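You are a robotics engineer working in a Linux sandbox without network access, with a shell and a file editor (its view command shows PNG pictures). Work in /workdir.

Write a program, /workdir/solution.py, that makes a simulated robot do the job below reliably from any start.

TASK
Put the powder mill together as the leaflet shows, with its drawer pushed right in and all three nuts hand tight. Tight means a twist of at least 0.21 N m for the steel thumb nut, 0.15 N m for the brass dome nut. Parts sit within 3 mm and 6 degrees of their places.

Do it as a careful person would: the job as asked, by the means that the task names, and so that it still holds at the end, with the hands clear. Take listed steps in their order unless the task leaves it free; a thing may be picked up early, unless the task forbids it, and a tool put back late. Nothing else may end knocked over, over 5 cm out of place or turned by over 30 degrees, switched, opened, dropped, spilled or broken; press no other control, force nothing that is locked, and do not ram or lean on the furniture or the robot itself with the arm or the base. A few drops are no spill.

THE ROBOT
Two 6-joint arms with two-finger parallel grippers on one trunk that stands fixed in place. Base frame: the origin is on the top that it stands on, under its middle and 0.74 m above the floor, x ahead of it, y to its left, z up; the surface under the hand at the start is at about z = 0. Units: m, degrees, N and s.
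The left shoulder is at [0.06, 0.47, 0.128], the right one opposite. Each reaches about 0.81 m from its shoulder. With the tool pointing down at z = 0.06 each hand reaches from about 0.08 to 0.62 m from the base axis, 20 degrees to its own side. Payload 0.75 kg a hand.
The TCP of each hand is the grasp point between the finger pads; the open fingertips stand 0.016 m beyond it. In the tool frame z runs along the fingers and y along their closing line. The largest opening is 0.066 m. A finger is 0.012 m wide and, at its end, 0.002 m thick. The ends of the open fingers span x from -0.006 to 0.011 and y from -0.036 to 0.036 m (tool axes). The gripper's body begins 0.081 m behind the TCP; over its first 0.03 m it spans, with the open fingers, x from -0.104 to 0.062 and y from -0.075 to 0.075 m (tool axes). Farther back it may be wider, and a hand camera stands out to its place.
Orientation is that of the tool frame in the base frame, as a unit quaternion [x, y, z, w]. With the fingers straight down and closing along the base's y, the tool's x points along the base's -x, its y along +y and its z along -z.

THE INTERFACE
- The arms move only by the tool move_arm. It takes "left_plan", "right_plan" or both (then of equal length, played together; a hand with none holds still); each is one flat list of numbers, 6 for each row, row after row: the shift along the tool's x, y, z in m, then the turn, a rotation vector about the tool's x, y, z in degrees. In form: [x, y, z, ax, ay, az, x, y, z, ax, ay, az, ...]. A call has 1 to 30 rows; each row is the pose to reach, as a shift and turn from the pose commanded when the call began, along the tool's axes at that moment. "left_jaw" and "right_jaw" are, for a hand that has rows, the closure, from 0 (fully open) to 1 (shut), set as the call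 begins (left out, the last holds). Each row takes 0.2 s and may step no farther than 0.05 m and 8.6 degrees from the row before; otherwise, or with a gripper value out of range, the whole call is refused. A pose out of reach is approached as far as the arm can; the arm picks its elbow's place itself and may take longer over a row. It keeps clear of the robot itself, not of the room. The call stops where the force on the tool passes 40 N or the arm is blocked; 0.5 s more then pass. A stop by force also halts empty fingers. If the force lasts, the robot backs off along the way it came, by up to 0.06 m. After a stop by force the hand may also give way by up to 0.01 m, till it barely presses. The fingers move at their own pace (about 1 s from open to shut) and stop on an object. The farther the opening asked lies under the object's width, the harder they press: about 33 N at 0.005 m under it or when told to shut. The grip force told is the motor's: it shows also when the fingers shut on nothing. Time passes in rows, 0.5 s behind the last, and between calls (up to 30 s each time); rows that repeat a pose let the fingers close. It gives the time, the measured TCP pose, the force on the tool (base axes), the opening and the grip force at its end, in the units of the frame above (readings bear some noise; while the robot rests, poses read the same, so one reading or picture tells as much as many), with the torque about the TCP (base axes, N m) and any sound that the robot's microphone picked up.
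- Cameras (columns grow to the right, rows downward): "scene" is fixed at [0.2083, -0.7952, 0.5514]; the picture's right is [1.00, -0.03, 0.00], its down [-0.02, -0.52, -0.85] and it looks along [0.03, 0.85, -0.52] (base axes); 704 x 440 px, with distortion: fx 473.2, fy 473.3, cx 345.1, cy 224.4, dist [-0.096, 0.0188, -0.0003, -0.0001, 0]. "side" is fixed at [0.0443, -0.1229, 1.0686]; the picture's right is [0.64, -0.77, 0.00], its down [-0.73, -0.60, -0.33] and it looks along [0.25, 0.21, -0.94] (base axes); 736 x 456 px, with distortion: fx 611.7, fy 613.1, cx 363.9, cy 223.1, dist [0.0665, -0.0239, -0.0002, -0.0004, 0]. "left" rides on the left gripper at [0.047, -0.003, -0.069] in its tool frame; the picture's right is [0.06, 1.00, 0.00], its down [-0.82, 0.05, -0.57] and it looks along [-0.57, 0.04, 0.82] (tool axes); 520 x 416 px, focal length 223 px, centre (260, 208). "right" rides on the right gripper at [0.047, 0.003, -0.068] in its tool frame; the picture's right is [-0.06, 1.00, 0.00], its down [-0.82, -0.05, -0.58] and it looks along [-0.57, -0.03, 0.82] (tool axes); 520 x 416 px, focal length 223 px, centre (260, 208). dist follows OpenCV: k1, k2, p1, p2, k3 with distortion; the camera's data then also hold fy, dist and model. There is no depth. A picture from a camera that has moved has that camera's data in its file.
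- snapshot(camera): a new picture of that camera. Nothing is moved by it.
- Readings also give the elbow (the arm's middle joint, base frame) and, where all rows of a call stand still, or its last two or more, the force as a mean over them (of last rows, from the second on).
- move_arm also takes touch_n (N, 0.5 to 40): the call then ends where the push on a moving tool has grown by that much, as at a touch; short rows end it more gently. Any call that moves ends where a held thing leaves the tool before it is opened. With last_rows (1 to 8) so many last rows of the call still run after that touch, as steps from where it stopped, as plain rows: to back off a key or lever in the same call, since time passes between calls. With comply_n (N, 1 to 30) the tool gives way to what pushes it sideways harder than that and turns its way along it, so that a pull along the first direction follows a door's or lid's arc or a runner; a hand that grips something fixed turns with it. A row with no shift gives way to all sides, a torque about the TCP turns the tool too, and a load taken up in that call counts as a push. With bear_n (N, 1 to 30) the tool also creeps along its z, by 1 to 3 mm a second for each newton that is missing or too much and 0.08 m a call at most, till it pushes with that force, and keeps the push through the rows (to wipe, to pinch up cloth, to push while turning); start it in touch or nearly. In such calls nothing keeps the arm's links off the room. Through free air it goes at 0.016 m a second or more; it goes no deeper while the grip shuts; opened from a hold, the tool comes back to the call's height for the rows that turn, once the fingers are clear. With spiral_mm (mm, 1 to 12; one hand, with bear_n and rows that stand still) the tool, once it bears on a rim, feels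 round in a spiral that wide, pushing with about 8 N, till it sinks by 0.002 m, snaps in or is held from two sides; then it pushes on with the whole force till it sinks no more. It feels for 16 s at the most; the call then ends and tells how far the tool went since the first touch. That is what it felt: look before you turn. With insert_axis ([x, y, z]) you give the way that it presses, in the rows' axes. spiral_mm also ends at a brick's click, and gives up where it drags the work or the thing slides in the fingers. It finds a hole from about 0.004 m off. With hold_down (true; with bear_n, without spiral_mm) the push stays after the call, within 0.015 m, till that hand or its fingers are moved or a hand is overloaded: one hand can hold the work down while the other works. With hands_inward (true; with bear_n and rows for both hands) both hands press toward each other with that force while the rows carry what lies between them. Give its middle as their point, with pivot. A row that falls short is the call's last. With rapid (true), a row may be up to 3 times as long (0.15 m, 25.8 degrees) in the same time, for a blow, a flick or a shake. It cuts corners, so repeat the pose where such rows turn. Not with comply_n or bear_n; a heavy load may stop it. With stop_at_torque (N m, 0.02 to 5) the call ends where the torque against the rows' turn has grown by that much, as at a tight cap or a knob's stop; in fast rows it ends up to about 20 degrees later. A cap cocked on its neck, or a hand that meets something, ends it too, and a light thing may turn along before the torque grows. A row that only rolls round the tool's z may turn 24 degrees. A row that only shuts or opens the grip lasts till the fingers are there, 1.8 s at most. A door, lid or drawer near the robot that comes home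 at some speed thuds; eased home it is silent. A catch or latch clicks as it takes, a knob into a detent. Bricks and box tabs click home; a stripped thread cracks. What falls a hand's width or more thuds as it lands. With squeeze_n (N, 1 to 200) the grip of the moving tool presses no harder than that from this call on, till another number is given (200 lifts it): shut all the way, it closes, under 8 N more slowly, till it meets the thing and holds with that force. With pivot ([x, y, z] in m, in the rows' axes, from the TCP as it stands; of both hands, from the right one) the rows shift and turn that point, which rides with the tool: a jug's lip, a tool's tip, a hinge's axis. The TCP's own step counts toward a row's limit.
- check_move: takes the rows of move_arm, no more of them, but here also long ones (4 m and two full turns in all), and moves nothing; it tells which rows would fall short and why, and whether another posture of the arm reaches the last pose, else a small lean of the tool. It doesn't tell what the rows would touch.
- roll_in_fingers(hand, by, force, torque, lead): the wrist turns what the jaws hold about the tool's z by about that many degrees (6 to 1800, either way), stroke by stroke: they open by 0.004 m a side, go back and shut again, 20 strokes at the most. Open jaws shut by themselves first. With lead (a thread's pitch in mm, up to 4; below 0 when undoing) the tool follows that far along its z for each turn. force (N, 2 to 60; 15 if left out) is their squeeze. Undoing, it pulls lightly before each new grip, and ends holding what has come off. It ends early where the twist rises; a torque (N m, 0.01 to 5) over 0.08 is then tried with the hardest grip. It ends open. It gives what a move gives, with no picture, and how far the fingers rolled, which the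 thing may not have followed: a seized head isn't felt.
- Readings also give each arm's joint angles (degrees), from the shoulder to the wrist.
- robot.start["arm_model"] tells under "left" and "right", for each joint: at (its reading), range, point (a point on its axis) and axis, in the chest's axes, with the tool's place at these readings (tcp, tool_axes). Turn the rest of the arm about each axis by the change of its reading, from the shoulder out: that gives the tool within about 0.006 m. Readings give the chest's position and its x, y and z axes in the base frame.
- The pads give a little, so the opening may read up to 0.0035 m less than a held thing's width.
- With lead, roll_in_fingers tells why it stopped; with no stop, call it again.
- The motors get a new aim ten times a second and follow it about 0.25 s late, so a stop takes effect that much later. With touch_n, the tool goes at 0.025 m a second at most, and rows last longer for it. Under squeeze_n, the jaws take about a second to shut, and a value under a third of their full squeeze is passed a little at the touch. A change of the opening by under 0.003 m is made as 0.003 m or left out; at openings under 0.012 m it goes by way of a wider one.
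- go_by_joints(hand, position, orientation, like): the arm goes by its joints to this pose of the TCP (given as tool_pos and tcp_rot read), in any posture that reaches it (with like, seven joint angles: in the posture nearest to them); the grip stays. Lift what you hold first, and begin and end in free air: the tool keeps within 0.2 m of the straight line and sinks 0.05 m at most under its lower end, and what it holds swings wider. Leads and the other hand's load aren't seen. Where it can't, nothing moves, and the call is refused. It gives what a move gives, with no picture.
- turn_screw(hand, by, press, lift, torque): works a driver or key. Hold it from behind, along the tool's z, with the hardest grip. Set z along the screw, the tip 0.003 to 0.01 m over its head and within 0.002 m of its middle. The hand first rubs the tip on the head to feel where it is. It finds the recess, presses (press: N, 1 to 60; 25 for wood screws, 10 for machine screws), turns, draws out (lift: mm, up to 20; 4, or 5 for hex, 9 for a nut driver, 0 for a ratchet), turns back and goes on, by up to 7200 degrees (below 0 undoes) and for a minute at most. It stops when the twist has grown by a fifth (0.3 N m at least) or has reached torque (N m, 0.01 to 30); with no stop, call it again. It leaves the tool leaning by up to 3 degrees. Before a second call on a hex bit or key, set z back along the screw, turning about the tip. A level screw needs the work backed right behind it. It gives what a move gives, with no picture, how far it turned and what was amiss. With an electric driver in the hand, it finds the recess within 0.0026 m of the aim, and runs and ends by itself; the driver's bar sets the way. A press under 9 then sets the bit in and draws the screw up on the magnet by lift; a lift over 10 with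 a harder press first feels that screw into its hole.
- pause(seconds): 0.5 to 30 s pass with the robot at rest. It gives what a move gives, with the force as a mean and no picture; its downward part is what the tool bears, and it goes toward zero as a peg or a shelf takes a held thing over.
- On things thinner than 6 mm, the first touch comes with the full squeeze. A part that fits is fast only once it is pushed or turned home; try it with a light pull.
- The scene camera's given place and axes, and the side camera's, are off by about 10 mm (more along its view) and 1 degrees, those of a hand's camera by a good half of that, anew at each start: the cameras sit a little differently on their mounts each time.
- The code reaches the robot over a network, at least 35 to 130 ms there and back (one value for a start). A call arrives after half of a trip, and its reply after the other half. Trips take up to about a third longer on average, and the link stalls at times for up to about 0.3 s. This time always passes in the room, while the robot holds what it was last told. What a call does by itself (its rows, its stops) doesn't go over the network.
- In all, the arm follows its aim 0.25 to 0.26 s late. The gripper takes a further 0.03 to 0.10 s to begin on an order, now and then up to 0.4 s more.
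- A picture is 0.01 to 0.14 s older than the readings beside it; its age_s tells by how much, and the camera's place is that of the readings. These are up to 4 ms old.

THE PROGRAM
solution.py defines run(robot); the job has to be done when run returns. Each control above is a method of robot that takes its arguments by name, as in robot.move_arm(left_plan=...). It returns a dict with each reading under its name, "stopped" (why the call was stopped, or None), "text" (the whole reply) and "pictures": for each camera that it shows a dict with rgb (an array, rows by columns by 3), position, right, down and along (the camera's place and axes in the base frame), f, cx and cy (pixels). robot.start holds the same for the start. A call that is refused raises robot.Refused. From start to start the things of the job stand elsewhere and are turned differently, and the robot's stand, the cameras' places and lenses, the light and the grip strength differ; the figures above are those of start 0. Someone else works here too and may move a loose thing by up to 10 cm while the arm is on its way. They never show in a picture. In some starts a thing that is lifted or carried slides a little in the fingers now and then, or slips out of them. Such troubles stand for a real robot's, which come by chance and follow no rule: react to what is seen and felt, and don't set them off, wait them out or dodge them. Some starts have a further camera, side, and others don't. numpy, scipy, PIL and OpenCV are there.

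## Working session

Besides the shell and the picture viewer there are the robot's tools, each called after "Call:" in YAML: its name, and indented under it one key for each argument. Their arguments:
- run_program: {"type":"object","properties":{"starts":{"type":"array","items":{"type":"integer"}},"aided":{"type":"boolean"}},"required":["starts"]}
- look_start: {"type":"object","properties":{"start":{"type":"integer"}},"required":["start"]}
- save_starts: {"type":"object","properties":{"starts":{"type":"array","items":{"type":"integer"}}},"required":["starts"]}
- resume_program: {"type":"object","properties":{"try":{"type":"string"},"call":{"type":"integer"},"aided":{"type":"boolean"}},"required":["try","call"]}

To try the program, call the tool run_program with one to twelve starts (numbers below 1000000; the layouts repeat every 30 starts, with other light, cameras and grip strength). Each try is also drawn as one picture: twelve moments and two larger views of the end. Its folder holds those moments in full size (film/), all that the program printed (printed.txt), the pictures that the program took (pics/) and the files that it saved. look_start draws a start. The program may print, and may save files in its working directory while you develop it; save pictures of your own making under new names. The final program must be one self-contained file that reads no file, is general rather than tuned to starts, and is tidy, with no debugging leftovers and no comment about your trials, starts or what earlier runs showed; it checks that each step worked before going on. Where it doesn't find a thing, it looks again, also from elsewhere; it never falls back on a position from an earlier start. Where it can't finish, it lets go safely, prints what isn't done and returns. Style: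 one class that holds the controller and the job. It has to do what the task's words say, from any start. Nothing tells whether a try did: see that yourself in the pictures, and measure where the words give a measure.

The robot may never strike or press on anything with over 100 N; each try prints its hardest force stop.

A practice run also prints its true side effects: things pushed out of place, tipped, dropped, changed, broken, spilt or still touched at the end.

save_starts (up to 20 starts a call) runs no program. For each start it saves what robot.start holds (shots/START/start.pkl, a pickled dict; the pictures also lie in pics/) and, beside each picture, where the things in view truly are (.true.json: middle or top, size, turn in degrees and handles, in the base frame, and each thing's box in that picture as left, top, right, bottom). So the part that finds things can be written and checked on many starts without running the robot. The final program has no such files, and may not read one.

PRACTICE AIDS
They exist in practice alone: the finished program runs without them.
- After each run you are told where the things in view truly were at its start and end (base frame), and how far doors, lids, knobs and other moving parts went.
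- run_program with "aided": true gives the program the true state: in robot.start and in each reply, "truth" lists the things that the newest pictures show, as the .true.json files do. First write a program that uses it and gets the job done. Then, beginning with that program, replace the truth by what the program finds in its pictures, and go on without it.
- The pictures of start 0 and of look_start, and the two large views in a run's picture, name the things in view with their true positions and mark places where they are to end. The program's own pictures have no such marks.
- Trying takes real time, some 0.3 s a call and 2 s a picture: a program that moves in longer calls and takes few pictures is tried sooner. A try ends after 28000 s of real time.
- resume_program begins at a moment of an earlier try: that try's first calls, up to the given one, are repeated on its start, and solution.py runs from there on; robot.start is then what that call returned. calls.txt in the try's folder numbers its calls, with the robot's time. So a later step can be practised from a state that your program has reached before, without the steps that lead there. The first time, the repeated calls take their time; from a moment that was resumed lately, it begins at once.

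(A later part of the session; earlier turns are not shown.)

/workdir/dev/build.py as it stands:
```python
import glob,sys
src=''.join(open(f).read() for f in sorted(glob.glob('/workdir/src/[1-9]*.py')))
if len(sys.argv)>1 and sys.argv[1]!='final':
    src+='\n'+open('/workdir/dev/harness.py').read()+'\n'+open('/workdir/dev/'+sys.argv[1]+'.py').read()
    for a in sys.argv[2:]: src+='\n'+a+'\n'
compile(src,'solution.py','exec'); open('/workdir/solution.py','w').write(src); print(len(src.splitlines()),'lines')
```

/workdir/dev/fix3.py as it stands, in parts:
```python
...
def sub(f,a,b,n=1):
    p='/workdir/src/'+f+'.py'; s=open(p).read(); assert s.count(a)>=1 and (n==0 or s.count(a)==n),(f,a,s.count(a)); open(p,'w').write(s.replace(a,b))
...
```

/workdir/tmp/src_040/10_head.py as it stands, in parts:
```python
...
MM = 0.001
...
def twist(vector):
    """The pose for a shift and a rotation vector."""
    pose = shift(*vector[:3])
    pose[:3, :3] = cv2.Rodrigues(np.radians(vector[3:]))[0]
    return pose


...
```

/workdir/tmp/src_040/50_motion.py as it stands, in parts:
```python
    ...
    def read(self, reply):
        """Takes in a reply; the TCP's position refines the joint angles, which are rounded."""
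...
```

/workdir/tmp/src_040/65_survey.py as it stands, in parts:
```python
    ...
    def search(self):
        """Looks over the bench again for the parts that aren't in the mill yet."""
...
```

```bash
cd /workdir/runs; cat > ../dev/summ.sh <<'E'
for d in $1_*; do echo "== $d"; awk '/=====/{t=$0; sub(/===== /,"",t); sub(/ #.*/,"",t); gsub(/put in the |tighten the /,"",t); printf "%s", (s? " | " s:""); s=""; n=t} /press left/{if(n!~/drawer/) s=(s?s:n":")" "$3} /DRAWN/{x=$0; sub(/.*DRAWN /,"",x); sub(/ idle.*/,"",x); s=(s?s:"T "n":")" "x} END{print " | " s}' $d/log.txt; done
E
bash ../dev/summ.sh 042
```

```text
== 042_start105
 | ring burr: 0.1 | spindle: -0.5 | hopper: -0.1 | bridge bar: 0.7 | thumb nut 1: 1.8 | thumb nut 2: 1.6 | T thumb nut 1: [0.29 0.3 ] [0.28 0.31] | T thumb nut 2: [0.35 0.39] [0.35 0.36] | collar: 0.6 | crank: -0.5 1.9 | dome nut: 1.3 | T dome nut: [0.12 0.12] [0.08 0.14] [0.09 0.13] [0.32 0.33] [0.23 0.3 ] | 
== 042_start108
 | ring burr: 0.2 | spindle: 0.5 | hopper: -1.2 | bridge bar: 0.2 | thumb nut 1: 0.8 | thumb nut 2: 1.5 | T thumb nut 1: [0.34 0.4 ] [0.29 0.37] | T thumb nut 2: [0.26 0.3 ] [0.32 0.35] | collar: 0.6 | crank: 0.5 | dome nut: 0.4 | T dome nut: [0.05 0.06] [0.26 0.34] [0.23 0.27] | 
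== 042_start109
 | ring burr: 0.5 | spindle: -0.8 | hopper: 0.3 | bridge bar: 0.2 | thumb nut 1: 1.4 | thumb nut 2: 0.7 | T thumb nut 1: [0.28 0.31] [0.31 0.36] | T thumb nut 2: [0.28 0.44] [0.3  0.33] | collar: 0.6 | crank: 0.3 | dome nut: -0.4 | T dome nut: [0.1  0.14] [0.26 0.27] [0.21 0.31] | 
== 042_start110
 | ring burr: -0.6 | spindle: -0.3 | hopper: -1.3 | bridge bar: 0.2 | thumb nut 1: 1.0 | thumb nut 2: 0.9 | T thumb nut 1: [0.31 0.36] [0.33 0.36] | T thumb nut 2: [0.3  0.31] [0.31 0.32] | collar: -0.2 | crank: 0.4 1.4 | dome nut: 0.1 | T dome nut: [0.09 0.14] [0.1  0.11] [0.25 0.29] [0.24 0.32] | 
== 042_start111
 | ring burr: 0.8 | spindle: -0.0 | hopper: -2.0 | bridge bar: 0.8 | thumb nut 1: 1.4 | thumb nut 2: 0.9 | T thumb nut 1: [0.11 0.16] [0.21 0.28] [0.21 0.24] [0.22 0.24] [0.21 0.26] | T thumb nut 2: [0.22 0.26] [0.17 0.23] [0.22 0.25] [0.21 0.22] [0.14 0.22] [0.15 0.22] [0.25 0.27] | collar: 0.4 | crank: 1.1 | dome nut: -0.2 | T dome nut: [0 0] [0 0] [0.06 0.14] [0.   0.08] [0.18 0.19] [0.24 0.26] | 
== 042_start112
 | ring burr: 0.8 | spindle: -0.0 | hopper: -0.7 | bridge bar: 0.0 | thumb nut 1: 0.5 | thumb nut 2: 1.1 | T thumb nut 1: [0.25 0.26] [0.23 0.26] [0.26 0.28] | T thumb nut 2: [0.28 0.3 ] [0.26 0.27] | collar: 0.3 | crank: 0.7 | dome nut: -0.2 | T dome nut: [0.24 0.27] [0.21 0.3 ] | 
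== 042_start113
 | ring burr: 0.7 | spindle: 1.1 | hopper: -0.8 | bridge bar: 2.0 -0.0 | thumb nut 1: 1.3 | thumb nut 2: 1.4 | T thumb nut 1: [0.18 0.22] [0.31 0.34] [0.28 0.3 ] | T thumb nut 2: [0.28 0.3 ] [0.32 0.32] | collar: 0.8 | crank: 1.4 | dome nut: 0.4 | T dome nut: [0.05 0.06] [0 0] [0.2  0.21] [0.23 0.24] | 
== 042_start114
 | ring burr: 0.5 | spindle: -0.3 | hopper: -0.2 -0.3 | bridge bar: 0.7 | thumb nut 1: 1.2 | thumb nut 2: 1.1 | T thumb nut 1: [0.25 0.39] [0.31 0.36] | T thumb nut 2: [0.44 0.44] [0.31 0.33] | collar: 0.5 | crank: 1.7 | dome nut: 1.1 | T dome nut: [0.03 0.03] [0.1  0.14] [0.07 0.12] [0.21 0.24] [0.25 0.25] | 
== 042_start115
 | ring burr: 0.4 0.6 | spindle: 0.5 | hopper: -0.5 | bridge bar: 0.3 | thumb nut 1: 1.6 | thumb nut 2: 1.1 | T thumb nut 1: [0.3  0.37] [0.31 0.35] | T thumb nut 2: [0.38 0.43] [0.33 0.36] | collar: 0.8 | crank: 1.8 | dome nut: -0.1 | T dome nut: [0.12 0.16] [0.23 0.33] [0.3  0.35] | 
== 042_start116
 | ring burr: 0.6 5.9 1.1 | spindle: 0.0 | hopper: -0.4 | bridge bar: 0.4 | thumb nut 1: 1.0 | thumb nut 2: 1.3 | T thumb nut 1: [0.34 0.37] [0.28 0.33] | T thumb nut 2: [0.29 0.35] [0.31 0.31] | collar: 0.2 | crank: -1.5 0.4 | dome nut: 0.3 | T dome nut: [0.11 0.12] [0.03 0.07] [0.22 0.27] [0.26 0.27] | 
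== 042_start117
 | ring burr: -0.4 | spindle: -0.3 | hopper: -0.8 | bridge bar: 0.5 | thumb nut 1: 0.2 | thumb nut 2: 0.3 | T thumb nut 1: [0.33 0.45] [0.3  0.45] | T thumb nut 2: [0.35 0.37] [0.3  0.32] | collar: 1.4 | crank: 0.4 | dome nut: -0.1 | T dome nut: [0 0] [0.02 0.07] [0.11 0.12] [0 0] [0.   0.26] [0 0] [0.26 0.36] [0.13 0.14] [0.23 0.25] | 
== 042_start94
 | ring burr: 0.6 | spindle: -0.5 | hopper: -0.4 | bridge bar: 0.9 | thumb nut 1: 1.4 | thumb nut 2: 0.8 | T thumb nut 1: [0.29 0.32] [0.27 0.3 ] | T thumb nut 2: [0.31 0.32] [0.3  0.35] | collar: 0.3 | crank: 1.8 | dome nut: 1.1 | T dome nut: [0.05 0.1 ] [0.08 0.12] [0.03 0.07] [0.   0.02] [0.26 0.28] [0.17 0.23] [0.26 0.29] | 
```

```bash
cd /workdir/runs; awk '/===== tighten the thumb nut 1/{p=1} /===== put in the collar/{p=0} p' 042_start111/log.txt | awk '/twist/{printf "%s(%s) ", $2, $6*1000; next} /regrip|DRAWN|=====|CONFIRM/{print ""; print substr($0,1,120)}' | grep -v '^$'
```

```text
===== tighten the thumb nut 1 # 298
   regrip w 0.0271 true [ -1.3  52.4 150. ] y-42 t0 est [ -0.  52. 149.] y-105 t0.0
0.06(27.1) 
   regrip w 0.0264 true [ -2.3  52.4 148. ] y-0 t0 est [  0.  52. 148.] y-0 t0.0
0.02(26.4) 
   regrip w 0.0271 true [ -2.3  52.4 147. ] y40 t0 est [  0.   52.  146.9] y-0 t0.0
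0.05(27.1) 
   regrip w 0.0271 true [ -2.3  52.4 146. ] y80 t0 est [ -0.   52.  145.9] y0 t0.0
0.05(26.4) 
   regrip w 0.0271 true [ -2.3  52.4 145. ] y127 t0 est [ -0.   52.  144.9] y-0 t0.0
0.11(27.1) 
   regrip w 0.0271 true [ -2.3  52.4 144. ] y166 t0 est [ -0.   52.  143.8] y-0 t0.0
0.04(27.1) 
   regrip w 0.0264 true [ -2.3  52.4 143. ] y-152 t0 est [  0.   52.  142.8] y-0 t0.0
0.22(26.4) 0.08(26.4) 0.17(25.7) 
  DRAWN [0.11 0.16] idle 0.05
   regrip w 0.0267 true [ -2.3  52.4 142. ] y-57 t0 est [  0.  52. 142.] y0 t0.0
0.14(27.1) 0.10(27.1) 0.03(27.1) -0.05(26.4) 0.21(26.4) 0.33(26.4) 0.26(26.7) 0.19(27.1) 
  DRAWN [0.21 0.28] idle 0.05
   regrip w 0.0264 true [ -2.3  52.4 142. ] y-58 t0 est [  0.  52. 142.] y-0 t0.0
0.23(27.1) 0.18(27.1) 0.11(27.1) 0.09(26.7) 0.26(26.4) 0.29(26.4) 0.21(27.1) 0.21(27.1) 
  DRAWN [0.21 0.24] idle 0.05
   regrip w 0.0264 true [ -2.3  52.4 142. ] y-59 t0 est [  0.  52. 142.] y-0 t0.0
0.27(26.7) 0.22(27.1) 0.19(27.1) 0.11(26.7) 0.11(26.4) 0.29(26.4) 0.25(26.7) 0.24(27.1) 0.14(27.1) 0.15(27.1) 
  DRAWN [0.22 0.24] idle 0.05
   regrip w 0.0264 true [ -2.3  52.4 142. ] y-59 t0 est [  0.  52. 142.] y-0 t0.0
0.26(26.7) 0.21(27.1) 0.18(27.1) 0.10(26.7) 0.16(26.4) 0.31(26.4) 0.23(26.7) 0.23(27.1) 0.20(27.1) 0.05(27.1) 0.18(26.4) 0.24(26.4) 
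  DRAWN [0.21 0.26] idle 0.05
  CONFIRM thumb nut 1 true [ -2.3  52.4 142. ] y-60 t0 est [  0.  52. 142.] y-0 t0.0
===== tighten the thumb nut 2 # 442
   regrip w 0.0267 true [ -2.6 -51.7 149. ] y165 t0 est [  0. -52. 149.] y120 t0.0
0.08(26.4) 
   regrip w 0.0271 true [ -2.6 -51.7 148. ] y-150 t0 est [  0. -52. 148.] y0 t0.0
0.09(27.1) 
   regrip w 0.0271 true [ -2.6 -51.7 147. ] y-110 t0 est [  0.  -52.  146.9] y0 t0.0
0.09(27.1) 
   regrip w 0.0264 true [ -2.6 -51.7 146. ] y-68 t0 est [  0.  -52.  145.9] y-0 t0.0
0.08(26.4) 
   regrip w 0.0271 true [ -2.6 -51.7 145. ] y-28 t0 est [  0.  -52.  144.9] y-0 t0.0
0.04(27.1) 
   regrip w 0.0271 true [ -2.6 -51.7 144. ] y10 t0 est [  0.  -52.  143.8] y-0 t0.0
0.06(27.1) 
   regrip w 0.0264 true [ -2.6 -51.7 143. ] y53 t0 est [  0.  -52.  142.8] y-0 t0.0
0.30(26.7) 0.20(27.1) 0.19(27.1) 0.17(27.1) 0.10(26.4) 0.28(26.4) 0.34(26.4) 0.23(27.1) 
  DRAWN [0.22 0.26] idle 0.08
   regrip w 0.0271 true [ -2.6 -51.7 142. ] y154 t0 est [ -0. -52. 142.] y-0 t0.0
0.21(27.1) 0.15(27.1) 0.18(27.1) 0.04(26.7) 0.23(26.4) 0.31(26.4) 0.25(27.1) 
  DRAWN [0.17 0.23] idle 0.08
   regrip w 0.0271 true [ -2.6 -51.7 142. ] y154 t0 est [  0. -52. 142.] y-0 t0.0
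0.02(27.1) 0.09(26.4) 0.21(26.4) 0.26(26.7) 0.19(27.1) 0.19(27.1) 0.10(27.1) 0.11(26.7) 0.30(26.4) 0.33(26.7) 
  DRAWN [0.22 0.25] idle 0.08
   regrip w 0.0271 true [ -2.6 -51.7 142. ] y153 t0 est [  0. -52. 142.] y-0 t0.0
0.07(26.7) 0.18(26.4) 0.29(26.4) 0.24(26.7) 0.21(27.1) 0.21(27.1) 0.14(26.7) 0.12(26.4) 0.29(26.4) 0.30(26.7) 0.27(27.1) 
  DRAWN [0.21 0.22] idle 0.08
   regrip w 0.0271 true [ -2.6 -51.7 142. ] y152 t0 est [  0. -52. 142.] y-0 t0.0
0.13(27.1) 0.09(26.7) 0.21(26.4) 0.30(26.4) 0.15(27.1) 0.18(27.1) 0.15(27.1) 0.05(26.7) 0.21(26.4) 
  DRAWN [0.14 0.22] idle 0.08
   regrip w 0.0271 true [ -2.6 -51.7 142. ] y152 t0 est [  0. -52. 142.] y-0 t0.0
0.04(27.1) 0.12(26.7) 0.19(26.4) 0.23(26.7) 0.17(27.1) 0.18(27.1) 0.09(27.1) 0.01(26.7) 0.16(26.4) 0.30(26.7) 
  DRAWN [0.15 0.22] idle 0.08
   regrip w 0.0271 true [ -2.6 -51.7 142. ] y151 t0 est [  0. -52. 142.] y-0 t0.0
0.15(27.1) 0.07(26.7) 0.19(26.4) 0.33(26.4) 0.28(27.1) 0.21(27.1) 0.16(27.1) 0.09(26.7) 0.16(26.4) 0.35(26.4) 0.26(26.7) 
  DRAWN [0.25 0.27] idle 0.08
  CONFIRM thumb nut 2 true [ -2.6 -51.7 142. ] y150 t0 est [  0. -52. 142.] y-0 t0.0
```

```bash
cd /workdir/runs; python - <<'E'
import glob,re,numpy as np
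R=[]
for f in sorted(glob.glob('0[34]*/log.txt')):
    t=open(f).read(); m=re.search(r'===== tighten the thumb nut 1(.*?)===== put in the collar',t,re.S)
    if not m: continue
    d=[float(b) for a,b in re.findall(r'DRAWN \[ ?([\d.]+) +([\d.]+) *\]',m.group(1))]
    raw=[float(x) for x in re.findall(r'twist (-?[\d.]+)',m.group(1))]
    R.append((np.mean(sorted(d)[-3:]).round(3),np.mean(sorted(raw)[-3:]).round(3),len(d),f[:-8]))
for r in sorted(R)[:14]: print(r)
print(len(R),np.percentile([r[0] for r in R],[25,50,75,100]))
E
```

```text
(np.float64(0.393), np.float64(0.433), 4, '039_start82')
(np.float64(nan), np.float64(0.45), 0, '031_start44')
(np.float64(nan), np.float64(0.45), 0, '031_start45')
(np.float64(nan), np.float64(0.437), 0, '031_start46')
(np.float64(nan), np.float64(0.45), 0, '031_start47')
(np.float64(nan), np.float64(0.403), 0, '031_start48')
(np.float64(nan), np.float64(0.4), 0, '031_start49')
(np.float64(nan), np.float64(0.353), 0, '031_start50')
(np.float64(nan), np.float64(0.523), 0, '031_start51')
(np.float64(nan), np.float64(0.413), 0, '031_start52')
(np.float64(nan), np.float64(0.453), 0, '031_start53')
(np.float64(nan), np.float64(0.45), 0, '031_start54')
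(np.float64(nan), np.float64(0.423), 0, '033_start43')
(np.float64(nan), np.float64(0.513), 0, '033_start55')
60 [nan nan nan nan]
numpy/_core/fromnumeric.py:3860: RuntimeWarning: Mean of empty slice.
  return _methods._mean(a, axis=axis, dtype=dtype,
numpy/_core/_methods.py:144: RuntimeWarning: invalid value encountered in scalar divide
  ret = ret.dtype.type(ret / rcount)
```

```bash
cd /workdir/runs; python - <<'E' 2>/dev/null
import glob,re,numpy as np,pickle
R=[]
for f in sorted(glob.glob('0[34]*/log.txt')):
    t=open(f).read(); m=re.search(r'===== tighten the thumb nut 1(.*?)===== put in the collar',t,re.S)
    if not m: continue
    raw=[float(x) for x in re.findall(r'twist (-?[\d.]+)',m.group(1))]
    R.append((round(float(np.mean(sorted(raw)[-4:])),3),f[:-8]))
print(sorted(R)[:14]); print(np.percentile([r[0] for r in R],[0,10,25,50,75,100]))
E
awk '/===== tighten the dome/{p=1} /===== turn the crank/{p=0} p' 042_start111/log.txt 042_start117/log.txt | awk '/twist/{printf "%s(%s) ", $2, $6*1000; next} /regrip|DRAWN|=====|CONFIRM/{print ""; print substr($0,1,120)}' | grep -v '^$'
```

```text
[(0.32, '039_start88'), (0.328, '042_start112'), (0.338, '033_start66'), (0.338, '042_start111'), (0.345, '038_start90'), (0.35, '031_start50'), (0.362, '033_start61'), (0.362, '042_start94'), (0.365, '041_start1000'), (0.375, '041_start107'), (0.38, '041_start99'), (0.383, '039_start87'), (0.388, '033_start60'), (0.392, '041_start96')]
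[nan nan nan nan nan nan]
===== tighten the dome nut # 705
   regrip w 0.0241 true [ -1.5   1.4 184. ] y161 t1 est [  0.   0. 185.] y-120 t0.0
0.10(23.8) 
   regrip w 0.0241 true [ -1.4   0.4 184. ] y-145 t0 est [ -0.  -0. 184.] y-0 t0.0
0.09(24.1) 
   regrip w 0.0241 true [ -2.4   0.4 183. ] y-106 t0 est [ -0.  -0. 183.] y-0 t0.0
0.03(23.8) 
   regrip w 0.0241 true [ -1.4   0.4 183. ] y-55 t0 est [ -0.    0.  182.1] y-0 t0.0
0.08(24.1) 
   regrip w 0.0241 true [ -1.4   0.4 182. ] y-18 t0 est [ -0.    0.  181.1] y0 t0.0
0.08(24.1) 
   regrip w 0.0238 true [ -2.4   0.4 181. ] y27 t0 est [  0.    0.  180.1] y0 t0.0
0.07(23.8) 0.06(23.8) 0.03(23.8) 0.08(23.8) 
  DRAWN [0 0] idle 0.08
   regrip w 0.0241 true [ -2.5   1.4 181. ] y-45 t1 est [  0.   0. 180.] y0 t0.0
0.04(23.8) -0.02(23.8) 0.07(23.8) 0.05(23.8) 
  DRAWN [0 0] idle 0.08
   regrip w 0.0241 true [ -1.5   1.4 180. ] y13 t1 est [  0.    0.  179.1] y-0 t0.0
0.07(23.8) 
   regrip w 0.0241 true [ -2.4   0.4 179. ] y65 t0 est [  0.    0.  178.1] y-0 t0.0
0.22(24.1) 0.14(24.1) 
  DRAWN [0.06 0.14] idle 0.08
   regrip w 0.0238 true [ -1.4   0.4 179. ] y-151 t0 est [ -0.   0. 178.] y-0 t0.0
0.16(24.1) 
  DRAWN [0.   0.08] idle 0.08
   regrip w 0.0238 true [ -1.4   0.4 181. ] y175 t0 est [  0.   0. 178.] y-0 t0.0
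0.25(24.1) 0.21(24.1) 0.16(24.1) 0.21(23.8) 0.26(23.8) 0.27(24.1) 0.17(24.1) 0.11(23.8) 
  DRAWN [0.18 0.19] idle 0.08
   regrip w 0.0238 true [ -1.4   0.4 178. ] y144 t0 est [ -0.   0. 178.] y-0 t0.0
-0.03(24.1) 0.12(24.1) 0.21(23.8) 0.27(23.8) 0.32(23.8) 0.21(24.1) 0.15(24.1) 0.03(23.8) 0.34(23.8) 0.27(24.1) 0.25(24.1) 0.13(24.1) 
  DRAWN [0.24 0.26] idle 0.08
  CONFIRM dome nut true [ -2.5   2.4 178. ] y140 t1 est [  0.  -0. 178.] y0 t0.0
===== tighten the dome nut # 626
   regrip w 0.0238 true [ -2.   0. 185.] y154 t0 est [ -0.   0. 185.] y-105 t0.0
0.06(23.6) 
   regrip w 0.0239 true [ -1.   0. 184.] y-172 t0 est [ -0.   0. 184.] y-0 t0.0
0.06(23.6) 
   regrip w 0.0239 true [ -2.   1. 183.] y-139 t1 est [  0.  -0. 183.] y0 t0.0
0.12(23.4) 
   regrip w 0.0239 true [ -2.   0. 183.] y-105 t0 est [  0.    0.  182.1] y0 t0.0
0.01(23.9) 
   regrip w 0.0236 true [ -2.   0. 182.] y-65 t0 est [  0.   -0.  181.1] y0 t0.0
0.02(23.6) 
  DRAWN [0 0] idle 0.06
   regrip w 0.0236 true [ -2.   0. 181.] y-2 t0 est [  0.   -0.  180.2] y0 t0.0
0.08(23.6) 0.05(23.6) 0.13(23.4) 0.08(23.2) 
  DRAWN [0.02 0.07] idle 0.06
   regrip w 0.0238 true [ -2.   0. 180.] y34 t0 est [  0.    0.  179.3] y0 t0.0
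0.07(23.6) 0.17(23.6) 0.06(23.4) 0.08(23.2) 0.07(23.2) 0.05(23.2) 0.04(23.2) 0.16(23.4) 0.18(23.6) 0.10(23.6) 0.06(23.6) 0.07(23.4) 
  DRAWN [0.11 0.12] idle 0.06
   regrip w 0.0239 true [ -1.   0. 180.] y-165 t0 est [  0.    0.  178.9] y-0 t0.0
0.05(23.9) 
   regrip w 0.0236 true [ -2.   0. 179.] y-122 t0 est [  0.   0. 178.] y0 t0.0
0.02(23.6) 
  DRAWN [0 0] idle 0.06
   regrip w 0.0239 true [ -2.   0. 179.] y-133 t0 est [  0.   0. 178.] y0 t0.0
0.32(23.4) 
  DRAWN [0.   0.26] idle 0.06
   regrip w 0.0241 true [ -1.   0. 179.] y-166 t0 est [ -0.   0. 178.] y-0 t0.0
0.00(23.6) 
  DRAWN [0 0] idle 0.06
   regrip w 0.0239 true [ -2.   0. 179.] y-164 t0 est [ -0.  -0. 178.] y-0 t0.0
0.05(23.4) 0.32(23.6) 0.42(23.6) 
  DRAWN [0.26 0.36] idle 0.06
   regrip w 0.0239 true [ -2.   0. 179.] y-172 t0 est [  0.  -0. 178.] y-0 t0.0
0.00(23.9) 0.20(23.9) 0.15(23.9) 0.19(23.9) 
  DRAWN [0.13 0.14] idle 0.06
   regrip w 0.0239 true [ -2.   0. 178.] y158 t0 est [  0.   0. 178.] y-0 t0.0
0.00(23.9) 0.15(23.9) 0.29(23.9) 0.31(23.9) 
  DRAWN [0.23 0.25] idle 0.06
  CONFIRM dome nut true [ -1.   0. 179.] y129 t0 est [  0.   0. 178.] y0 t0.0
```

```bash
cd /workdir/dev; python - <<'E'
from fix3 import sub
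sub('36_parts','''# pads is the height of the grip on a nut, step the turn between two readings of the twist; the
# twists that are aimed at and that are enough leave a margin over what the task asks.
NUTS = {'thumb nut': Record(pads=11.5 * MM, pitch=1.17 * MM, step=5, aim=0.32, enough=0.235),
        'dome nut': Record(pads=6 * MM, pitch=1.1 * MM, step=7, aim=0.24, enough=0.175)}
''','''# pads is the height of the grip on a nut and step the turn between two readings of the twist.
# These readings are rough, so the twist that is aimed at lies well over the one that is asked.
NUTS = {'thumb nut': Record(pads=11.5 * MM, pitch=1.17 * MM, step=5, aim=0.32, asked=0.21),
        'dome nut': Record(pads=6 * MM, pitch=1.1 * MM, step=7, aim=0.24, asked=0.15)}
TWIST_MARGIN = 0.025
''')
sub('80_job','while sum(twist > nut.enough for twist in borne) < 4:','while sum(felt > nut.asked + TWIST_MARGIN / (1 + self.mishaps) for felt in borne) < 4:')
E
awk 'length>110{print FILENAME": "FNR}' ../src/*.py; python build.py t12 "MAXCALLS=1500"
```

```text
2106 lines
```

Call:
run_program:
  starts: [118,119,150,151,152,153,155,156,157,158,160,162]
  aided: true

```text
start 118: the program ran to its end; ended at 933 s after 670 calls; force stops 0; side effects: none; picture: runs/043_start118/film.png
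truly, at the start (base frame, m): powder drawer middle [0.202, 0.163, 0.017], turned -176.0 degrees; ring burr middle [0.216, 0.28, 0.011], turned 5.0 degrees; burr spindle middle [0.384, 0.255, 0.078], turned -100.0 degrees; brass hopper middle [0.353, 0.16, 0.027], turned -177.0 degrees; green bridge bar middle [0.094, -0.22, 0.006], turned 100.0 degrees; cream spacer collar middle [0.232, -0.364, 0.009], turned -15.0 degrees; red crank middle [0.329, -0.158, 0.022], turned -94.0 degrees; steel thumb nut middle [0.121, -0.019, 0.007], turned -101.0 degrees; steel thumb nut middle [0.256, -0.189, 0.007], turned 32.0 degrees; brass dome nut middle [0.148, -0.371, 0.011], turned -140.0 degrees; mill leaflet middle [0.507, -0.072, 0.133], turned -101.0 degrees
truly, at the end (base frame, m): powder drawer middle [0.278, -0.004, 0.025], turned -100.0 degrees; ring burr middle [0.295, -0.009, 0.073], turned 115.0 degrees; burr spindle middle [0.294, -0.008, 0.12], turned -166.0 degrees; brass hopper middle [0.295, -0.009, 0.097], turned -79.0 degrees; green bridge bar middle [0.295, -0.007, 0.136], turned 79.0 degrees; cream spacer collar middle [0.294, -0.008, 0.151], turned 18.0 degrees; red crank middle [0.258, -0.021, 0.182], turned -160.0 degrees; steel thumb nut middle [0.285, -0.059, 0.149], turned -111.0 degrees; steel thumb nut middle [0.304, 0.043, 0.149], turned 84.0 degrees; brass dome nut middle [0.294, -0.008, 0.189], turned -89.0 degrees; red spring clip middle [0.306, 0.442, 0.016], turned -93.0 degrees; pale mould half middle [0.377, 0.521, 0.023], turned -5.0 degrees; red spring clip middle [0.4, 0.425, 0.016], turned -105.0 degrees; mould leaflet middle [0.658, 0.647, 0.133], turned -100.0 degrees
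calls 670 steps 18 wall 1438 cpu 74 {'go_by_joints': (16, 24), 'move_arm': (514, 1089), 'snapshot': (140, 68)}

start 119: the program ran to its end; ended at 794 s after 562 calls; force stops 0; side effects: none; picture: runs/043_start119/film.png
truly, at the start (base frame, m): powder drawer middle [0.114, -0.094, 0.017], turned -121.0 degrees; ring burr middle [0.209, -0.26, 0.011], turned 38.0 degrees; burr spindle middle [0.316, 0.106, 0.078], turned -78.0 degrees; brass hopper middle [0.338, 0.013, 0.027], turned 154.0 degrees; green bridge bar middle [0.273, -0.432, 0.006], turned -37.0 degrees; cream spacer collar middle [0.412, -0.178, 0.009], turned 119.0 degrees; red crank middle [0.452, -0.52, 0.022], turned 108.0 degrees; steel thumb nut middle [0.414, -0.299, 0.007], turned 89.0 degrees; steel thumb nut middle [0.316, -0.327, 0.007], turned -58.0 degrees; brass dome nut middle [0.476, -0.374, 0.011], turned -150.0 degrees; mould leaflet middle [0.417, 0.574, 0.133], turned -78.0 degrees; pale mould half middle [0.207, 0.349, 0.023], turned 17.0 degrees; red spring clip middle [0.265, 0.269, 0.016], turned -83.0 degrees; red spring clip middle [0.172, 0.249, 0.016], turned -71.0 degrees; mill leaflet middle [0.585, -0.127, 0.133], turned -82.0 degrees; dark mould half middle [0.131, 0.691, 0.023], turned 8.0 degrees
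truly, at the end (base frame, m): powder drawer middle [0.319, -0.174, 0.025], turned -78.0 degrees; ring burr middle [0.336, -0.171, 0.073], turned 51.0 degrees; burr spindle middle [0.337, -0.171, 0.12], turned -166.0 degrees; brass hopper middle [0.337, -0.17, 0.097], turned 142.0 degrees; green bridge bar middle [0.294, -0.389, 0.011], turned -9.0 degrees; cream spacer collar middle [0.412, -0.178, 0.009], turned 119.0 degrees; red crank middle [0.452, -0.52, 0.022], turned 108.0 degrees; steel thumb nut middle [0.414, -0.299, 0.007], turned 89.0 degrees; steel thumb nut middle [0.316, -0.327, 0.007], turned -58.0 degrees; brass dome nut middle [0.476, -0.374, 0.011], turned -150.0 degrees; mould leaflet middle [0.417, 0.574, 0.133], turned -78.0 degrees; pale mould half middle [0.207, 0.349, 0.023], turned 17.0 degrees; red spring clip middle [0.265, 0.269, 0.016], turned -83.0 degrees; red spring clip middle [0.172, 0.249, 0.016], turned -71.0 degrees; dark mould half middle [0.131, 0.691, 0.023], turned 8.0 degrees; mill leaflet middle [0.585, -0.127, 0.133], turned -82.0 degrees
#350 put in the bridge bar: the bridge bar is not where it was
#394 put in the bridge bar: the fingers missed the bridge bar
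#438 put in the bridge bar: the fingers missed the bridge bar
#478 put in the bridge bar: the bridge bar is not where it was
#518 put in the bridge bar: the bridge bar is not where it was
#558 put in the bridge bar: the bridge bar is not where it was
calls 562 steps 7 wall 976 cpu 184 {'go_by_joints': (20, 12), 'move_arm': (341, 493), 'snapshot': (201, 102)}

start 150: the program ran to its end; ended at 799 s after 566 calls; force stops 0; side effects: none; picture: runs/043_start150/film.png
truly, at the start (base frame, m): powder drawer middle [0.162, 0.164, 0.017], turned -67.0 degrees; ring burr middle [0.215, 0.397, 0.011], turned -87.0 degrees; burr spindle middle [0.369, 0.305, 0.078], turned -87.0 degrees; brass hopper middle [0.49, 0.28, 0.027], turned 84.0 degrees; green bridge bar middle [0.398, -0.161, 0.006], turned -102.0 degrees; cream spacer collar middle [0.322, -0.353, 0.009], turned -107.0 degrees; red crank middle [0.315, 0.138, 0.022], turned -165.0 degrees; steel thumb nut middle [0.305, -0.085, 0.007], turned 132.0 degrees; steel thumb nut middle [0.228, -0.226, 0.007], turned -22.0 degrees; brass dome nut middle [0.351, -0.272, 0.011], turned 101.0 degrees; mill leaflet middle [0.573, -0.001, 0.133], turned -89.0 degrees; red spring clip middle [0.345, 0.474, 0.016], turned -92.0 degrees; red spring clip middle [0.25, 0.469, 0.016], turned -80.0 degrees
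truly, at the end (base frame, m): powder drawer middle [0.326, 0.026, 0.025], turned -87.0 degrees; ring burr middle [0.343, 0.028, 0.073], turned -99.0 degrees; burr spindle middle [0.343, 0.028, 0.12], turned -116.0 degrees; brass hopper middle [0.344, 0.027, 0.097], turned -178.0 degrees; green bridge bar middle [0.344, 0.028, 0.136], turned -87.0 degrees; cream spacer collar middle [0.322, -0.353, 0.009], turned -107.0 degrees; red crank middle [0.315, 0.138, 0.022], turned -165.0 degrees; steel thumb nut middle [0.752, -0.446, 0.014], turned 157.0 degrees; steel thumb nut middle [0.34, 0.08, 0.157], turned -167.0 degrees; brass dome nut middle [0.351, -0.272, 0.011], turned 101.0 degrees; red spring clip middle [0.345, 0.474, 0.016], turned -92.0 degrees; red spring clip middle [0.25, 0.469, 0.016], turned -80.0 degrees; mill leaflet middle [0.573, -0.001, 0.133], turned -89.0 degrees; pale mould half middle [0.301, 0.561, 0.023], turned 8.0 degrees
#389 put in the thumb nut 2: there is no way to take the thumb nut 2
#424 put in the thumb nut 2: there is no way to take the thumb nut 2
#459 put in the thumb nut 2: there is no way to take the thumb nut 2
#494 put in the thumb nut 2: there is no way to take the thumb nut 2
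#529 put in the thumb nut 2: there is no way to take the thumb nut 2
#564 put in the thumb nut 2: there is no way to take the thumb nut 2
calls 566 steps 9 wall 980 cpu 197 {'go_by_joints': (20, 67), 'move_arm': (347, 445), 'snapshot': (199, 96)}

start 151: the program ran to its end; ended at 930 s after 682 calls; force stops 0; side effects: none; picture: runs/043_start151/film.png
truly, at the start (base frame, m): powder drawer middle [0.23, 0.203, 0.017], turned -166.0 degrees; ring burr middle [0.147, 0.329, 0.011], turned -178.0 degrees; burr spindle middle [0.391, 0.265, 0.078], turned -94.0 degrees; brass hopper middle [0.403, 0.132, 0.027], turned -104.0 degrees; green bridge bar middle [0.408, -0.153, 0.006], turned 67.0 degrees; cream spacer collar middle [0.439, -0.301, 0.009], turned -155.0 degrees; red crank middle [0.157, 0.042, 0.022], turned -139.0 degrees; steel thumb nut middle [0.164, -0.071, 0.007], turned 82.0 degrees; steel thumb nut middle [0.248, -0.172, 0.007], turned -59.0 degrees; brass dome nut middle [0.472, -0.151, 0.011], turned -82.0 degrees; red spring clip middle [0.293, 0.442, 0.016], turned -87.0 degrees; red spring clip middle [0.388, 0.436, 0.016], turned -99.0 degrees; mill leaflet middle [0.61, -0.105, 0.133], turned -94.0 degrees; pale mould half middle [0.355, 0.528, 0.023], turned 1.0 degrees
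truly, at the end (base frame, m): powder drawer middle [0.315, -0.006, 0.025], turned -93.0 degrees; ring burr middle [0.333, -0.007, 0.073], turned 178.0 degrees; burr spindle middle [0.333, -0.006, 0.12], turned -40.0 degrees; brass hopper middle [0.334, -0.008, 0.097], turned -9.0 degrees; green bridge bar middle [0.334, -0.006, 0.136], turned 86.0 degrees; cream spacer collar middle [0.333, -0.006, 0.151], turned -116.0 degrees; red crank middle [0.299, -0.022, 0.183], turned -154.0 degrees; steel thumb nut middle [0.336, 0.045, 0.149], turned 80.0 degrees; steel thumb nut middle [0.329, -0.058, 0.149], turned 88.0 degrees; brass dome nut middle [0.333, -0.006, 0.189], turned -37.0 degrees; red spring clip middle [0.293, 0.442, 0.016], turned -87.0 degrees; pale mould half middle [0.355, 0.528, 0.023], turned 1.0 degrees; red spring clip middle [0.388, 0.436, 0.016], turned -99.0 degrees; mould leaflet middle [0.619, 0.686, 0.133], turned -94.0 degrees
calls 682 steps 18 wall 1407 cpu 73 {'go_by_joints': (14, 20), 'move_arm': (527, 1069), 'snapshot': (141, 68)}

start 152: the program ran to its end; ended at 1067 s after 792 calls; force stops 0; side effects: none; picture: runs/043_start152/film.png
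truly, at the start (base frame, m): powder drawer middle [0.134, -0.027, 0.017], turned -61.0 degrees; ring burr middle [0.322, 0.042, 0.011], turned -147.0 degrees; burr spindle middle [0.346, 0.176, 0.078], turned -86.0 degrees; brass hopper middle [0.44, 0.283, 0.027], turned -1.0 degrees; green bridge bar middle [0.207, -0.223, 0.006], turned -48.0 degrees; cream spacer collar middle [0.15, -0.13, 0.009], turned -96.0 degrees; red crank middle [0.415, -0.107, 0.022], turned -105.0 degrees; steel thumb nut middle [0.287, -0.193, 0.007], turned 0.0 degrees; steel thumb nut middle [0.323, -0.239, 0.007], turned 173.0 degrees; brass dome nut middle [0.4, -0.298, 0.011], turned 16.0 degrees; mill leaflet middle [0.603, -0.105, 0.133], turned -87.0 degrees; red spring clip middle [0.224, 0.338, 0.016], turned -79.0 degrees; red spring clip middle [0.318, 0.345, 0.016], turned -91.0 degrees
truly, at the end (base frame, m): powder drawer middle [0.311, -0.101, 0.025], turned -86.0 degrees; ring burr middle [0.328, -0.101, 0.073], turned -158.0 degrees; burr spindle middle [0.328, -0.1, 0.12], turned -150.0 degrees; brass hopper middle [0.328, -0.101, 0.097], turned -155.0 degrees; green bridge bar middle [0.328, -0.101, 0.136], turned -86.0 degrees; cream spacer collar middle [0.328, -0.101, 0.151], turned -144.0 degrees; red crank middle [0.297, -0.122, 0.183], turned -145.0 degrees; steel thumb nut middle [0.324, -0.049, 0.149], turned -16.0 degrees; steel thumb nut middle [0.332, -0.153, 0.149], turned -65.0 degrees; brass dome nut middle [0.328, -0.1, 0.189], turned 122.0 degrees; pale mould half middle [0.273, 0.432, 0.023], turned 9.0 degrees; red spring clip middle [0.318, 0.345, 0.016], turned -91.0 degrees; red spring clip middle [0.224, 0.338, 0.016], turned -79.0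 degrees; mould leaflet middle [0.511, 0.625, 0.133], turned -86.0 degrees; dark mould half middle [0.245, 0.781, 0.023], turned 0.0 degrees
calls 792 steps 18 wall 1692 cpu 80 {'go_by_joints': (18, 32), 'move_arm': (612, 1325), 'snapshot': (162, 87)}

start 153: the program ran to its end; ended at 1241 s after 846 calls; force stops 0; side effects: none; picture: runs/043_start153/film.png
truly, at the start (base frame, m): powder drawer middle [0.261, 0.203, 0.017], turned 86.0 degrees; ring burr middle [0.134, 0.069, 0.011], turned 157.0 degrees; burr spindle middle [0.387, 0.267, 0.078], turned -103.0 degrees; brass hopper middle [0.391, 0.17, 0.027], turned 1.0 degrees; green bridge bar middle [0.108, -0.282, 0.006], turned -171.0 degrees; cream spacer collar middle [0.134, -0.062, 0.009], turned -133.0 degrees; red crank middle [0.304, -0.135, 0.022], turned 88.0 degrees; steel thumb nut middle [0.207, -0.112, 0.007], turned 10.0 degrees; steel thumb nut middle [0.242, -0.207, 0.007], turned -23.0 degrees; brass dome nut middle [0.119, -0.195, 0.011], turned 35.0 degrees; mill leaflet middle [0.559, -0.055, 0.133], turned -103.0 degrees
truly, at the end (base frame, m): powder drawer middle [0.27, 0.012, 0.025], turned -103.0 degrees; ring burr middle [0.287, 0.007, 0.073], turned 159.0 degrees; burr spindle middle [0.286, 0.008, 0.12], turned 12.0 degrees; brass hopper middle [0.287, 0.006, 0.097], turned 96.0 degrees; green bridge bar middle [0.287, 0.008, 0.136], turned 77.0 degrees; cream spacer collar middle [0.287, 0.008, 0.151], turned -160.0 degrees; red crank middle [0.25, -0.003, 0.182], turned -163.0 degrees; steel thumb nut middle [0.275, -0.043, 0.149], turned -174.0 degrees; steel thumb nut middle [0.298, 0.058, 0.149], turned 142.0 degrees; brass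 dome nut middle [0.286, 0.008, 0.189], turned 89.0 degrees; red spring clip middle [0.318, 0.457, 0.016], turned -96.0 degrees; pale mould half middle [0.392, 0.532, 0.023], turned -8.0 degrees; red spring clip middle [0.41, 0.436, 0.016], turned -108.0 degrees
#44 start the drawer: the ring burr slipped out of the fingers
#191 put in the ring burr: the ring burr is not where it was
calls 846 steps 18 wall 2038 cpu 152 {'go_by_joints': (26, 43), 'move_arm': (641, 1534), 'snapshot': (179, 104)}

start 155: the program ran to its end; ended at 1085 s after 756 calls; force stops 0; side effects: none; picture: runs/043_start155/film.png
truly, at the start (base frame, m): powder drawer middle [0.222, 0.017, 0.017], turned -168.0 degrees; ring burr middle [0.368, 0.226, 0.011], turned 62.0 degrees; burr spindle middle [0.356, 0.143, 0.078], turned -83.0 degrees; brass hopper middle [0.409, -0.019, 0.027], turned -49.0 degrees; green bridge bar middle [0.497, -0.446, 0.006], turned -99.0 degrees; cream spacer collar middle [0.225, -0.126, 0.009], turned 116.0 degrees; red crank middle [0.451, -0.286, 0.022], turned 57.0 degrees; steel thumb nut middle [0.294, -0.311, 0.007], turned -167.0 degrees; steel thumb nut middle [0.235, -0.253, 0.007], turned 85.0 degrees; brass dome nut middle [0.405, -0.38, 0.011], turned -109.0 degrees; mould leaflet middle [0.5, 0.599, 0.133], turned -83.0 degrees; pale mould half middle [0.27, 0.394, 0.023], turned 12.0 degrees; red spring clip middle [0.32, 0.31, 0.016], turned -88.0 degrees; red spring clip middle [0.226, 0.298, 0.016], turned -76.0 degrees; dark mould half middle [0.226, 0.742, 0.023], turned 3.0 degrees; mill leaflet middle [0.616, -0.124, 0.133], turned -82.0 degrees
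truly, at the end (base frame, m): powder drawer middle [0.333, -0.137, 0.025], turned -84.0 degrees; ring burr middle [0.351, -0.134, 0.073], turned 130.0 degrees; burr spindle middle [0.35, -0.135, 0.12], turned -27.0 degrees; brass hopper middle [0.352, -0.134, 0.097], turned 12.0 degrees; green bridge bar middle [0.351, -0.135, 0.136], turned -83.0 degrees; cream spacer collar middle [0.35, -0.135, 0.151], turned 171.0 degrees; red crank middle [0.32, -0.158, 0.183], turned -142.0 degrees; steel thumb nut middle [0.357, -0.186, 0.149], turned 66.0 degrees; steel thumb nut middle [0.344, -0.083, 0.149], turned -139.0 degrees; brass dome nut middle [0.35, -0.135, 0.189], turned 18.0 degrees; pale mould half middle [0.27, 0.394, 0.023], turned 12.0 degrees; mould leaflet middle [0.5, 0.599, 0.133], turned -83.0 degrees; red spring clip middle [0.32, 0.31, 0.016], turned -88.0 degrees; red spring clip middle [0.226, 0.298, 0.016], turned -76.0 degrees; dark mould half middle [0.226, 0.742, 0.023], turned 3.0 degrees; piercing pin middle [0.238, 0.839, 0.042], turned -83.0 degrees
#285 put in the thumb nut 1: the thumb nut 1 slipped out of the fingers
calls 756 steps 18 wall 1773 cpu 102 {'go_by_joints': (20, 33), 'move_arm': (563, 1354), 'snapshot': (173, 106)}

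start 156: the program ran to its end; ended at 1057 s after 777 calls; force stops 0; side effects: none; picture: runs/043_start156/film.png
truly, at the start (base frame, m): powder drawer middle [0.175, 0.016, 0.017], turned 149.0 degrees; ring burr middle [0.253, 0.278, 0.011], turned 131.0 degrees; burr spindle middle [0.339, 0.18, 0.078], turned -89.0 degrees; brass hopper middle [0.379, 0.06, 0.027], turned -54.0 degrees; green bridge bar middle [0.097, -0.258, 0.006], turned 78.0 degrees; cream spacer collar middle [0.158, -0.124, 0.009], turned -73.0 degrees; red crank middle [0.344, -0.205, 0.022], turned 170.0 degrees; steel thumb nut middle [0.195, -0.273, 0.007], turned 152.0 degrees; steel thumb nut middle [0.435, -0.223, 0.007], turned -156.0 degrees; brass dome nut middle [0.341, -0.383, 0.011], turned 138.0 degrees; mould leaflet middle [0.528, 0.619, 0.133], turned -89.0 degrees; pale mould half middle [0.279, 0.439, 0.023], turned 6.0 degrees; red spring clip middle [0.32, 0.35, 0.016], turned -94.0 degrees; red spring clip middle [0.225, 0.348, 0.016], turned -82.0 degrees; mill leaflet middle [0.583, -0.09, 0.133], turned -89.0 degrees; dark mould half middle [0.271, 0.789, 0.023], turned -3.0 degrees
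truly, at the end (base frame, m): powder drawer middle [0.288, -0.095, 0.025], turned -89.0 degrees; ring burr middle [0.305, -0.096, 0.073], turned -75.0 degrees; burr spindle middle [0.305, -0.096, 0.12], turned 87.0 degrees; brass hopper middle [0.305, -0.097, 0.097], turned 18.0 degrees; green bridge bar middle [0.306, -0.095, 0.136], turned 91.0 degrees; cream spacer collar middle [0.305, -0.096, 0.151], turned -104.0 degrees; red crank middle [0.273, -0.116, 0.183], turned -148.0 degrees; steel thumb nut middle [0.306, -0.148, 0.149], turned 154.0 degrees; steel thumb nut middle [0.304, -0.044, 0.149], turned -107.0 degrees; brass dome nut middle [0.305, -0.096, 0.189], turned 90.0 degrees; pale mould half middle [0.279, 0.439, 0.023], turned 6.0 degrees; red spring clip middle [0.32, 0.35, 0.016], turned -94.0 degrees; red spring clip middle [0.225, 0.348, 0.016], turned -82.0 degrees; mould leaflet middle [0.528, 0.619, 0.133], turned -89.0 degrees; dark mould half middle [0.271, 0.789, 0.023], turned -3.0 degrees
calls 777 steps 18 wall 1675 cpu 78 {'go_by_joints': (22, 42), 'move_arm': (600, 1325), 'snapshot': (155, 82)}

start 157: the program ran to its end; ended at 1275 s after 951 calls; force stops 0; side effects: none; picture: runs/043_start157/film.png
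truly, at the start (base frame, m): powder drawer middle [0.291, 0.186, 0.017], turned -162.0 degrees; ring burr middle [0.343, 0.382, 0.011], turned 89.0 degrees; burr spindle middle [0.381, 0.307, 0.078], turned -94.0 degrees; brass hopper middle [0.429, 0.204, 0.027], turned 50.0 degrees; green bridge bar middle [0.235, -0.1, 0.006], turned -84.0 degrees; cream spacer collar middle [0.2, 0.013, 0.009], turned 113.0 degrees; red crank middle [0.099, -0.205, 0.022], turned -22.0 degrees; steel thumb nut middle [0.115, -0.006, 0.007], turned -37.0 degrees; steel thumb nut middle [0.322, -0.188, 0.007], turned 30.0 degrees; brass dome nut middle [0.34, -0.255, 0.011], turned 96.0 degrees; mill leaflet middle [0.593, -0.013, 0.133], turned -94.0 degrees; red spring clip middle [0.283, 0.484, 0.016], turned -87.0 degrees; red spring clip middle [0.377, 0.478, 0.016], turned -99.0 degrees
truly, at the end (base frame, m): powder drawer middle [0.304, 0.037, 0.025], turned -95.0 degrees; ring burr middle [0.321, 0.035, 0.073], turned -79.0 degrees; burr spindle middle [0.322, 0.036, 0.12], turned 21.0 degrees; brass hopper middle [0.322, 0.034, 0.097], turned 160.0 degrees; green bridge bar middle [0.322, 0.036, 0.136], turned -94.0 degrees; cream spacer collar middle [0.322, 0.036, 0.151], turned 42.0 degrees; red crank middle [0.288, 0.019, 0.182], turned -154.0 degrees; steel thumb nut middle [0.318, -0.016, 0.149], turned -27.0 degrees; steel thumb nut middle [0.325, 0.087, 0.149], turned -111.0 degrees; brass dome nut middle [0.321, 0.036, 0.189], turned -19.0 degrees; red spring clip middle [0.283, 0.484, 0.016], turned -87.0 degrees; red spring clip middle [0.377, 0.478, 0.016], turned -99.0 degrees; pale mould half middle [0.345, 0.57, 0.023], turned 1.0 degrees; mould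 leaflet middle [0.609, 0.727, 0.133], turned -94.0 degrees
#127 start the drawer: the drawer catches at the opening
#239 start the drawer: the drawer catches at the opening
calls 951 steps 18 wall 1923 cpu 137 {'go_by_joints': (20, 33), 'move_arm': (728, 1470), 'snapshot': (203, 104)}

start 158: the program ran to its end; ended at 930 s after 695 calls; force stops 0; side effects: none; picture: runs/043_start158/film.png
truly, at the start (base frame, m): powder drawer middle [0.212, 0.18, 0.017], turned 70.0 degrees; ring burr middle [0.412, 0.403, 0.011], turned -172.0 degrees; burr spindle middle [0.335, 0.302, 0.078], turned -85.0 degrees; brass hopper middle [0.367, 0.192, 0.027], turned 94.0 degrees; green bridge bar middle [0.183, -0.312, 0.006], turned 132.0 degrees; cream spacer collar middle [0.485, -0.251, 0.009], turned 79.0 degrees; red crank middle [0.407, -0.175, 0.022], turned -98.0 degrees; steel thumb nut middle [0.275, -0.066, 0.007], turned 102.0 degrees; steel thumb nut middle [0.273, -0.167, 0.007], turned 143.0 degrees; brass dome nut middle [0.445, -0.332, 0.011], turned -40.0 degrees; mill leaflet middle [0.599, 0.004, 0.133], turned -83.0 degrees
truly, at the end (base frame, m): powder drawer middle [0.3, 0.022, 0.025], turned -85.0 degrees; ring burr middle [0.317, 0.024, 0.073], turned 149.0 degrees; burr spindle middle [0.317, 0.025, 0.12], turned -150.0 degrees; brass hopper middle [0.317, 0.023, 0.097], turned -170.0 degrees; green bridge bar middle [0.317, 0.025, 0.136], turned -85.0 degrees; cream spacer collar middle [0.317, 0.025, 0.151], turned 34.0 degrees; red crank middle [0.286, 0.003, 0.182], turned -145.0 degrees; steel thumb nut middle [0.313, 0.076, 0.149], turned 96.0 degrees; steel thumb nut middle [0.321, -0.027, 0.149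], turned 128.0 degrees; brass dome nut middle [0.317, 0.025, 0.189], turned 117.0 degrees; red spring clip middle [0.306, 0.47, 0.016], turned -90.0 degrees; pale mould half middle [0.26, 0.557, 0.023], turned 10.0 degrees; mould leaflet middle [0.498, 0.751, 0.133], turned -85.0 degrees
calls 695 steps 18 wall 1409 cpu 73 {'go_by_joints': (16, 22), 'move_arm': (539, 1065), 'snapshot': (140, 69)}

start 160: the program ran to its end; ended at 1284 s after 929 calls; force stops 0; side effects: none; picture: runs/043_start160/film.png
truly, at the start (base frame, m): powder drawer middle [0.201, 0.114, 0.017], turned -143.0 degrees; ring burr middle [0.314, 0.155, 0.011], turned 78.0 degrees; burr spindle middle [0.381, 0.198, 0.078], turned -99.0 degrees; brass hopper middle [0.406, 0.064, 0.027], turned -148.0 degrees; green bridge bar middle [0.101, -0.101, 0.006], turned -88.0 degrees; cream spacer collar middle [0.288, -0.355, 0.009], turned -153.0 degrees; red crank middle [0.392, -0.08, 0.022], turned -63.0 degrees; steel thumb nut middle [0.167, -0.057, 0.007], turned -179.0 degrees; steel thumb nut middle [0.255, -0.217, 0.007], turned 15.0 degrees; brass dome nut middle [0.211, -0.359, 0.011], turned -39.0 degrees; mill leaflet middle [0.578, -0.103, 0.133], turned -99.0 degrees; red spring clip middle [0.3, 0.384, 0.016], turned -92.0 degrees; red spring clip middle [0.394, 0.368, 0.016], turned -104.0 degrees
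truly, at the end (base frame, m): powder drawer middle [0.279, -0.063, 0.025], turned -99.0 degrees; ring burr middle [0.296, -0.067, 0.073], turned 114.0 degrees; burr spindle middle [0.296, -0.066, 0.12], turned 135.0 degrees; brass hopper middle [0.296, -0.068, 0.097], turned -91.0 degrees; green bridge bar middle [0.296, -0.066, 0.136], turned 80.0 degrees; cream spacer collar middle [0.296, -0.066, 0.151], turned -127.0 degrees; red crank middle [0.26, -0.079, 0.183], turned -160.0 degrees; steel thumb nut middle [0.305, -0.015, 0.149], turned 68.0 degrees; steel thumb nut middle [0.288, -0.118, 0.149], turned 159.0 degrees; brass dome nut middle [0.295, -0.066, 0.189], turned 100.0 degrees; pale mould half middle [0.37, 0.463, 0.023], turned -4.0 degrees; red spring clip middle [0.3, 0.384, 0.016], turned -92.0 degrees; red spring clip middle [0.394, 0.368, 0.016], turned -104.0 degrees; mould leaflet middle [0.648, 0.594, 0.133], turned -99.0 degrees; dark mould half middle [0.427, 0.809, 0.023], turned -13.0 degrees
#39 start the drawer: the bridge bar is not where it was
#163 start the drawer: the drawer catches at the opening
calls 929 steps 18 wall 1950 cpu 142 {'go_by_joints': (22, 40), 'move_arm': (700, 1484), 'snapshot': (207, 115)}

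start 162: the program ran to its end; ended at 983 s after 740 calls; force stops 0; side effects: none; picture: runs/043_start162/film.png
truly, at the start (base frame, m): powder drawer middle [0.429, 0.159, 0.017], turned -136.0 degrees; ring burr middle [0.387, 0.327, 0.011], turned -178.0 degrees; burr spindle middle [0.381, 0.257, 0.078], turned -92.0 degrees; brass hopper middle [0.162, -0.015, 0.027], turned -133.0 degrees; green bridge bar middle [0.18, -0.199, 0.006], turned -26.0 degrees; cream spacer collar middle [0.358, -0.253, 0.009], turned 36.0 degrees; red crank middle [0.301, -0.354, 0.022], turned 23.0 degrees; steel thumb nut middle [0.267, -0.103, 0.007], turned -149.0 degrees; steel thumb nut middle [0.386, -0.156, 0.007], turned -54.0 degrees; brass dome nut middle [0.32, -0.192, 0.011], turned -60.0 degrees; mill leaflet middle [0.608, 0.061, 0.133], turned -91.0 degrees
truly, at the end (base frame, m): powder drawer middle [0.315, -0.016, 0.025], turned -92.0 degrees; ring burr middle [0.333, -0.017, 0.073], turned 31.0 degrees; burr spindle middle [0.332, -0.017, 0.12], turned -96.0 degrees; brass hopper middle [0.333, -0.018, 0.097], turned 7.0 degrees; green bridge bar middle [0.333, -0.016, 0.136], turned -92.0 degrees; cream spacer collar middle [0.332, -0.016, 0.151], turned 48.0 degrees; red crank middle [0.3, -0.036, 0.183], turned -150.0 degrees; steel thumb nut middle [0.334, 0.035, 0.149], turned -165.0 degrees; steel thumb nut middle [0.33, -0.069, 0.149], turned 32.0 degrees; brass dome nut middle [0.333, -0.017, 0.189], turned 68.0 degrees; red spring clip middle [0.277, 0.43, 0.016], turned -85.0 degrees; pale mould half middle [0.336, 0.518, 0.023], turned 3.0 degrees; red spring clip middle [0.372, 0.427, 0.016], turned -97.0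 degrees; mould leaflet middle [0.595, 0.684, 0.133], turned -92.0 degrees
calls 740 steps 18 wall 1510 cpu 76 {'go_by_joints': (16, 31), 'move_arm': (570, 1151), 'snapshot': (154, 76)}
```

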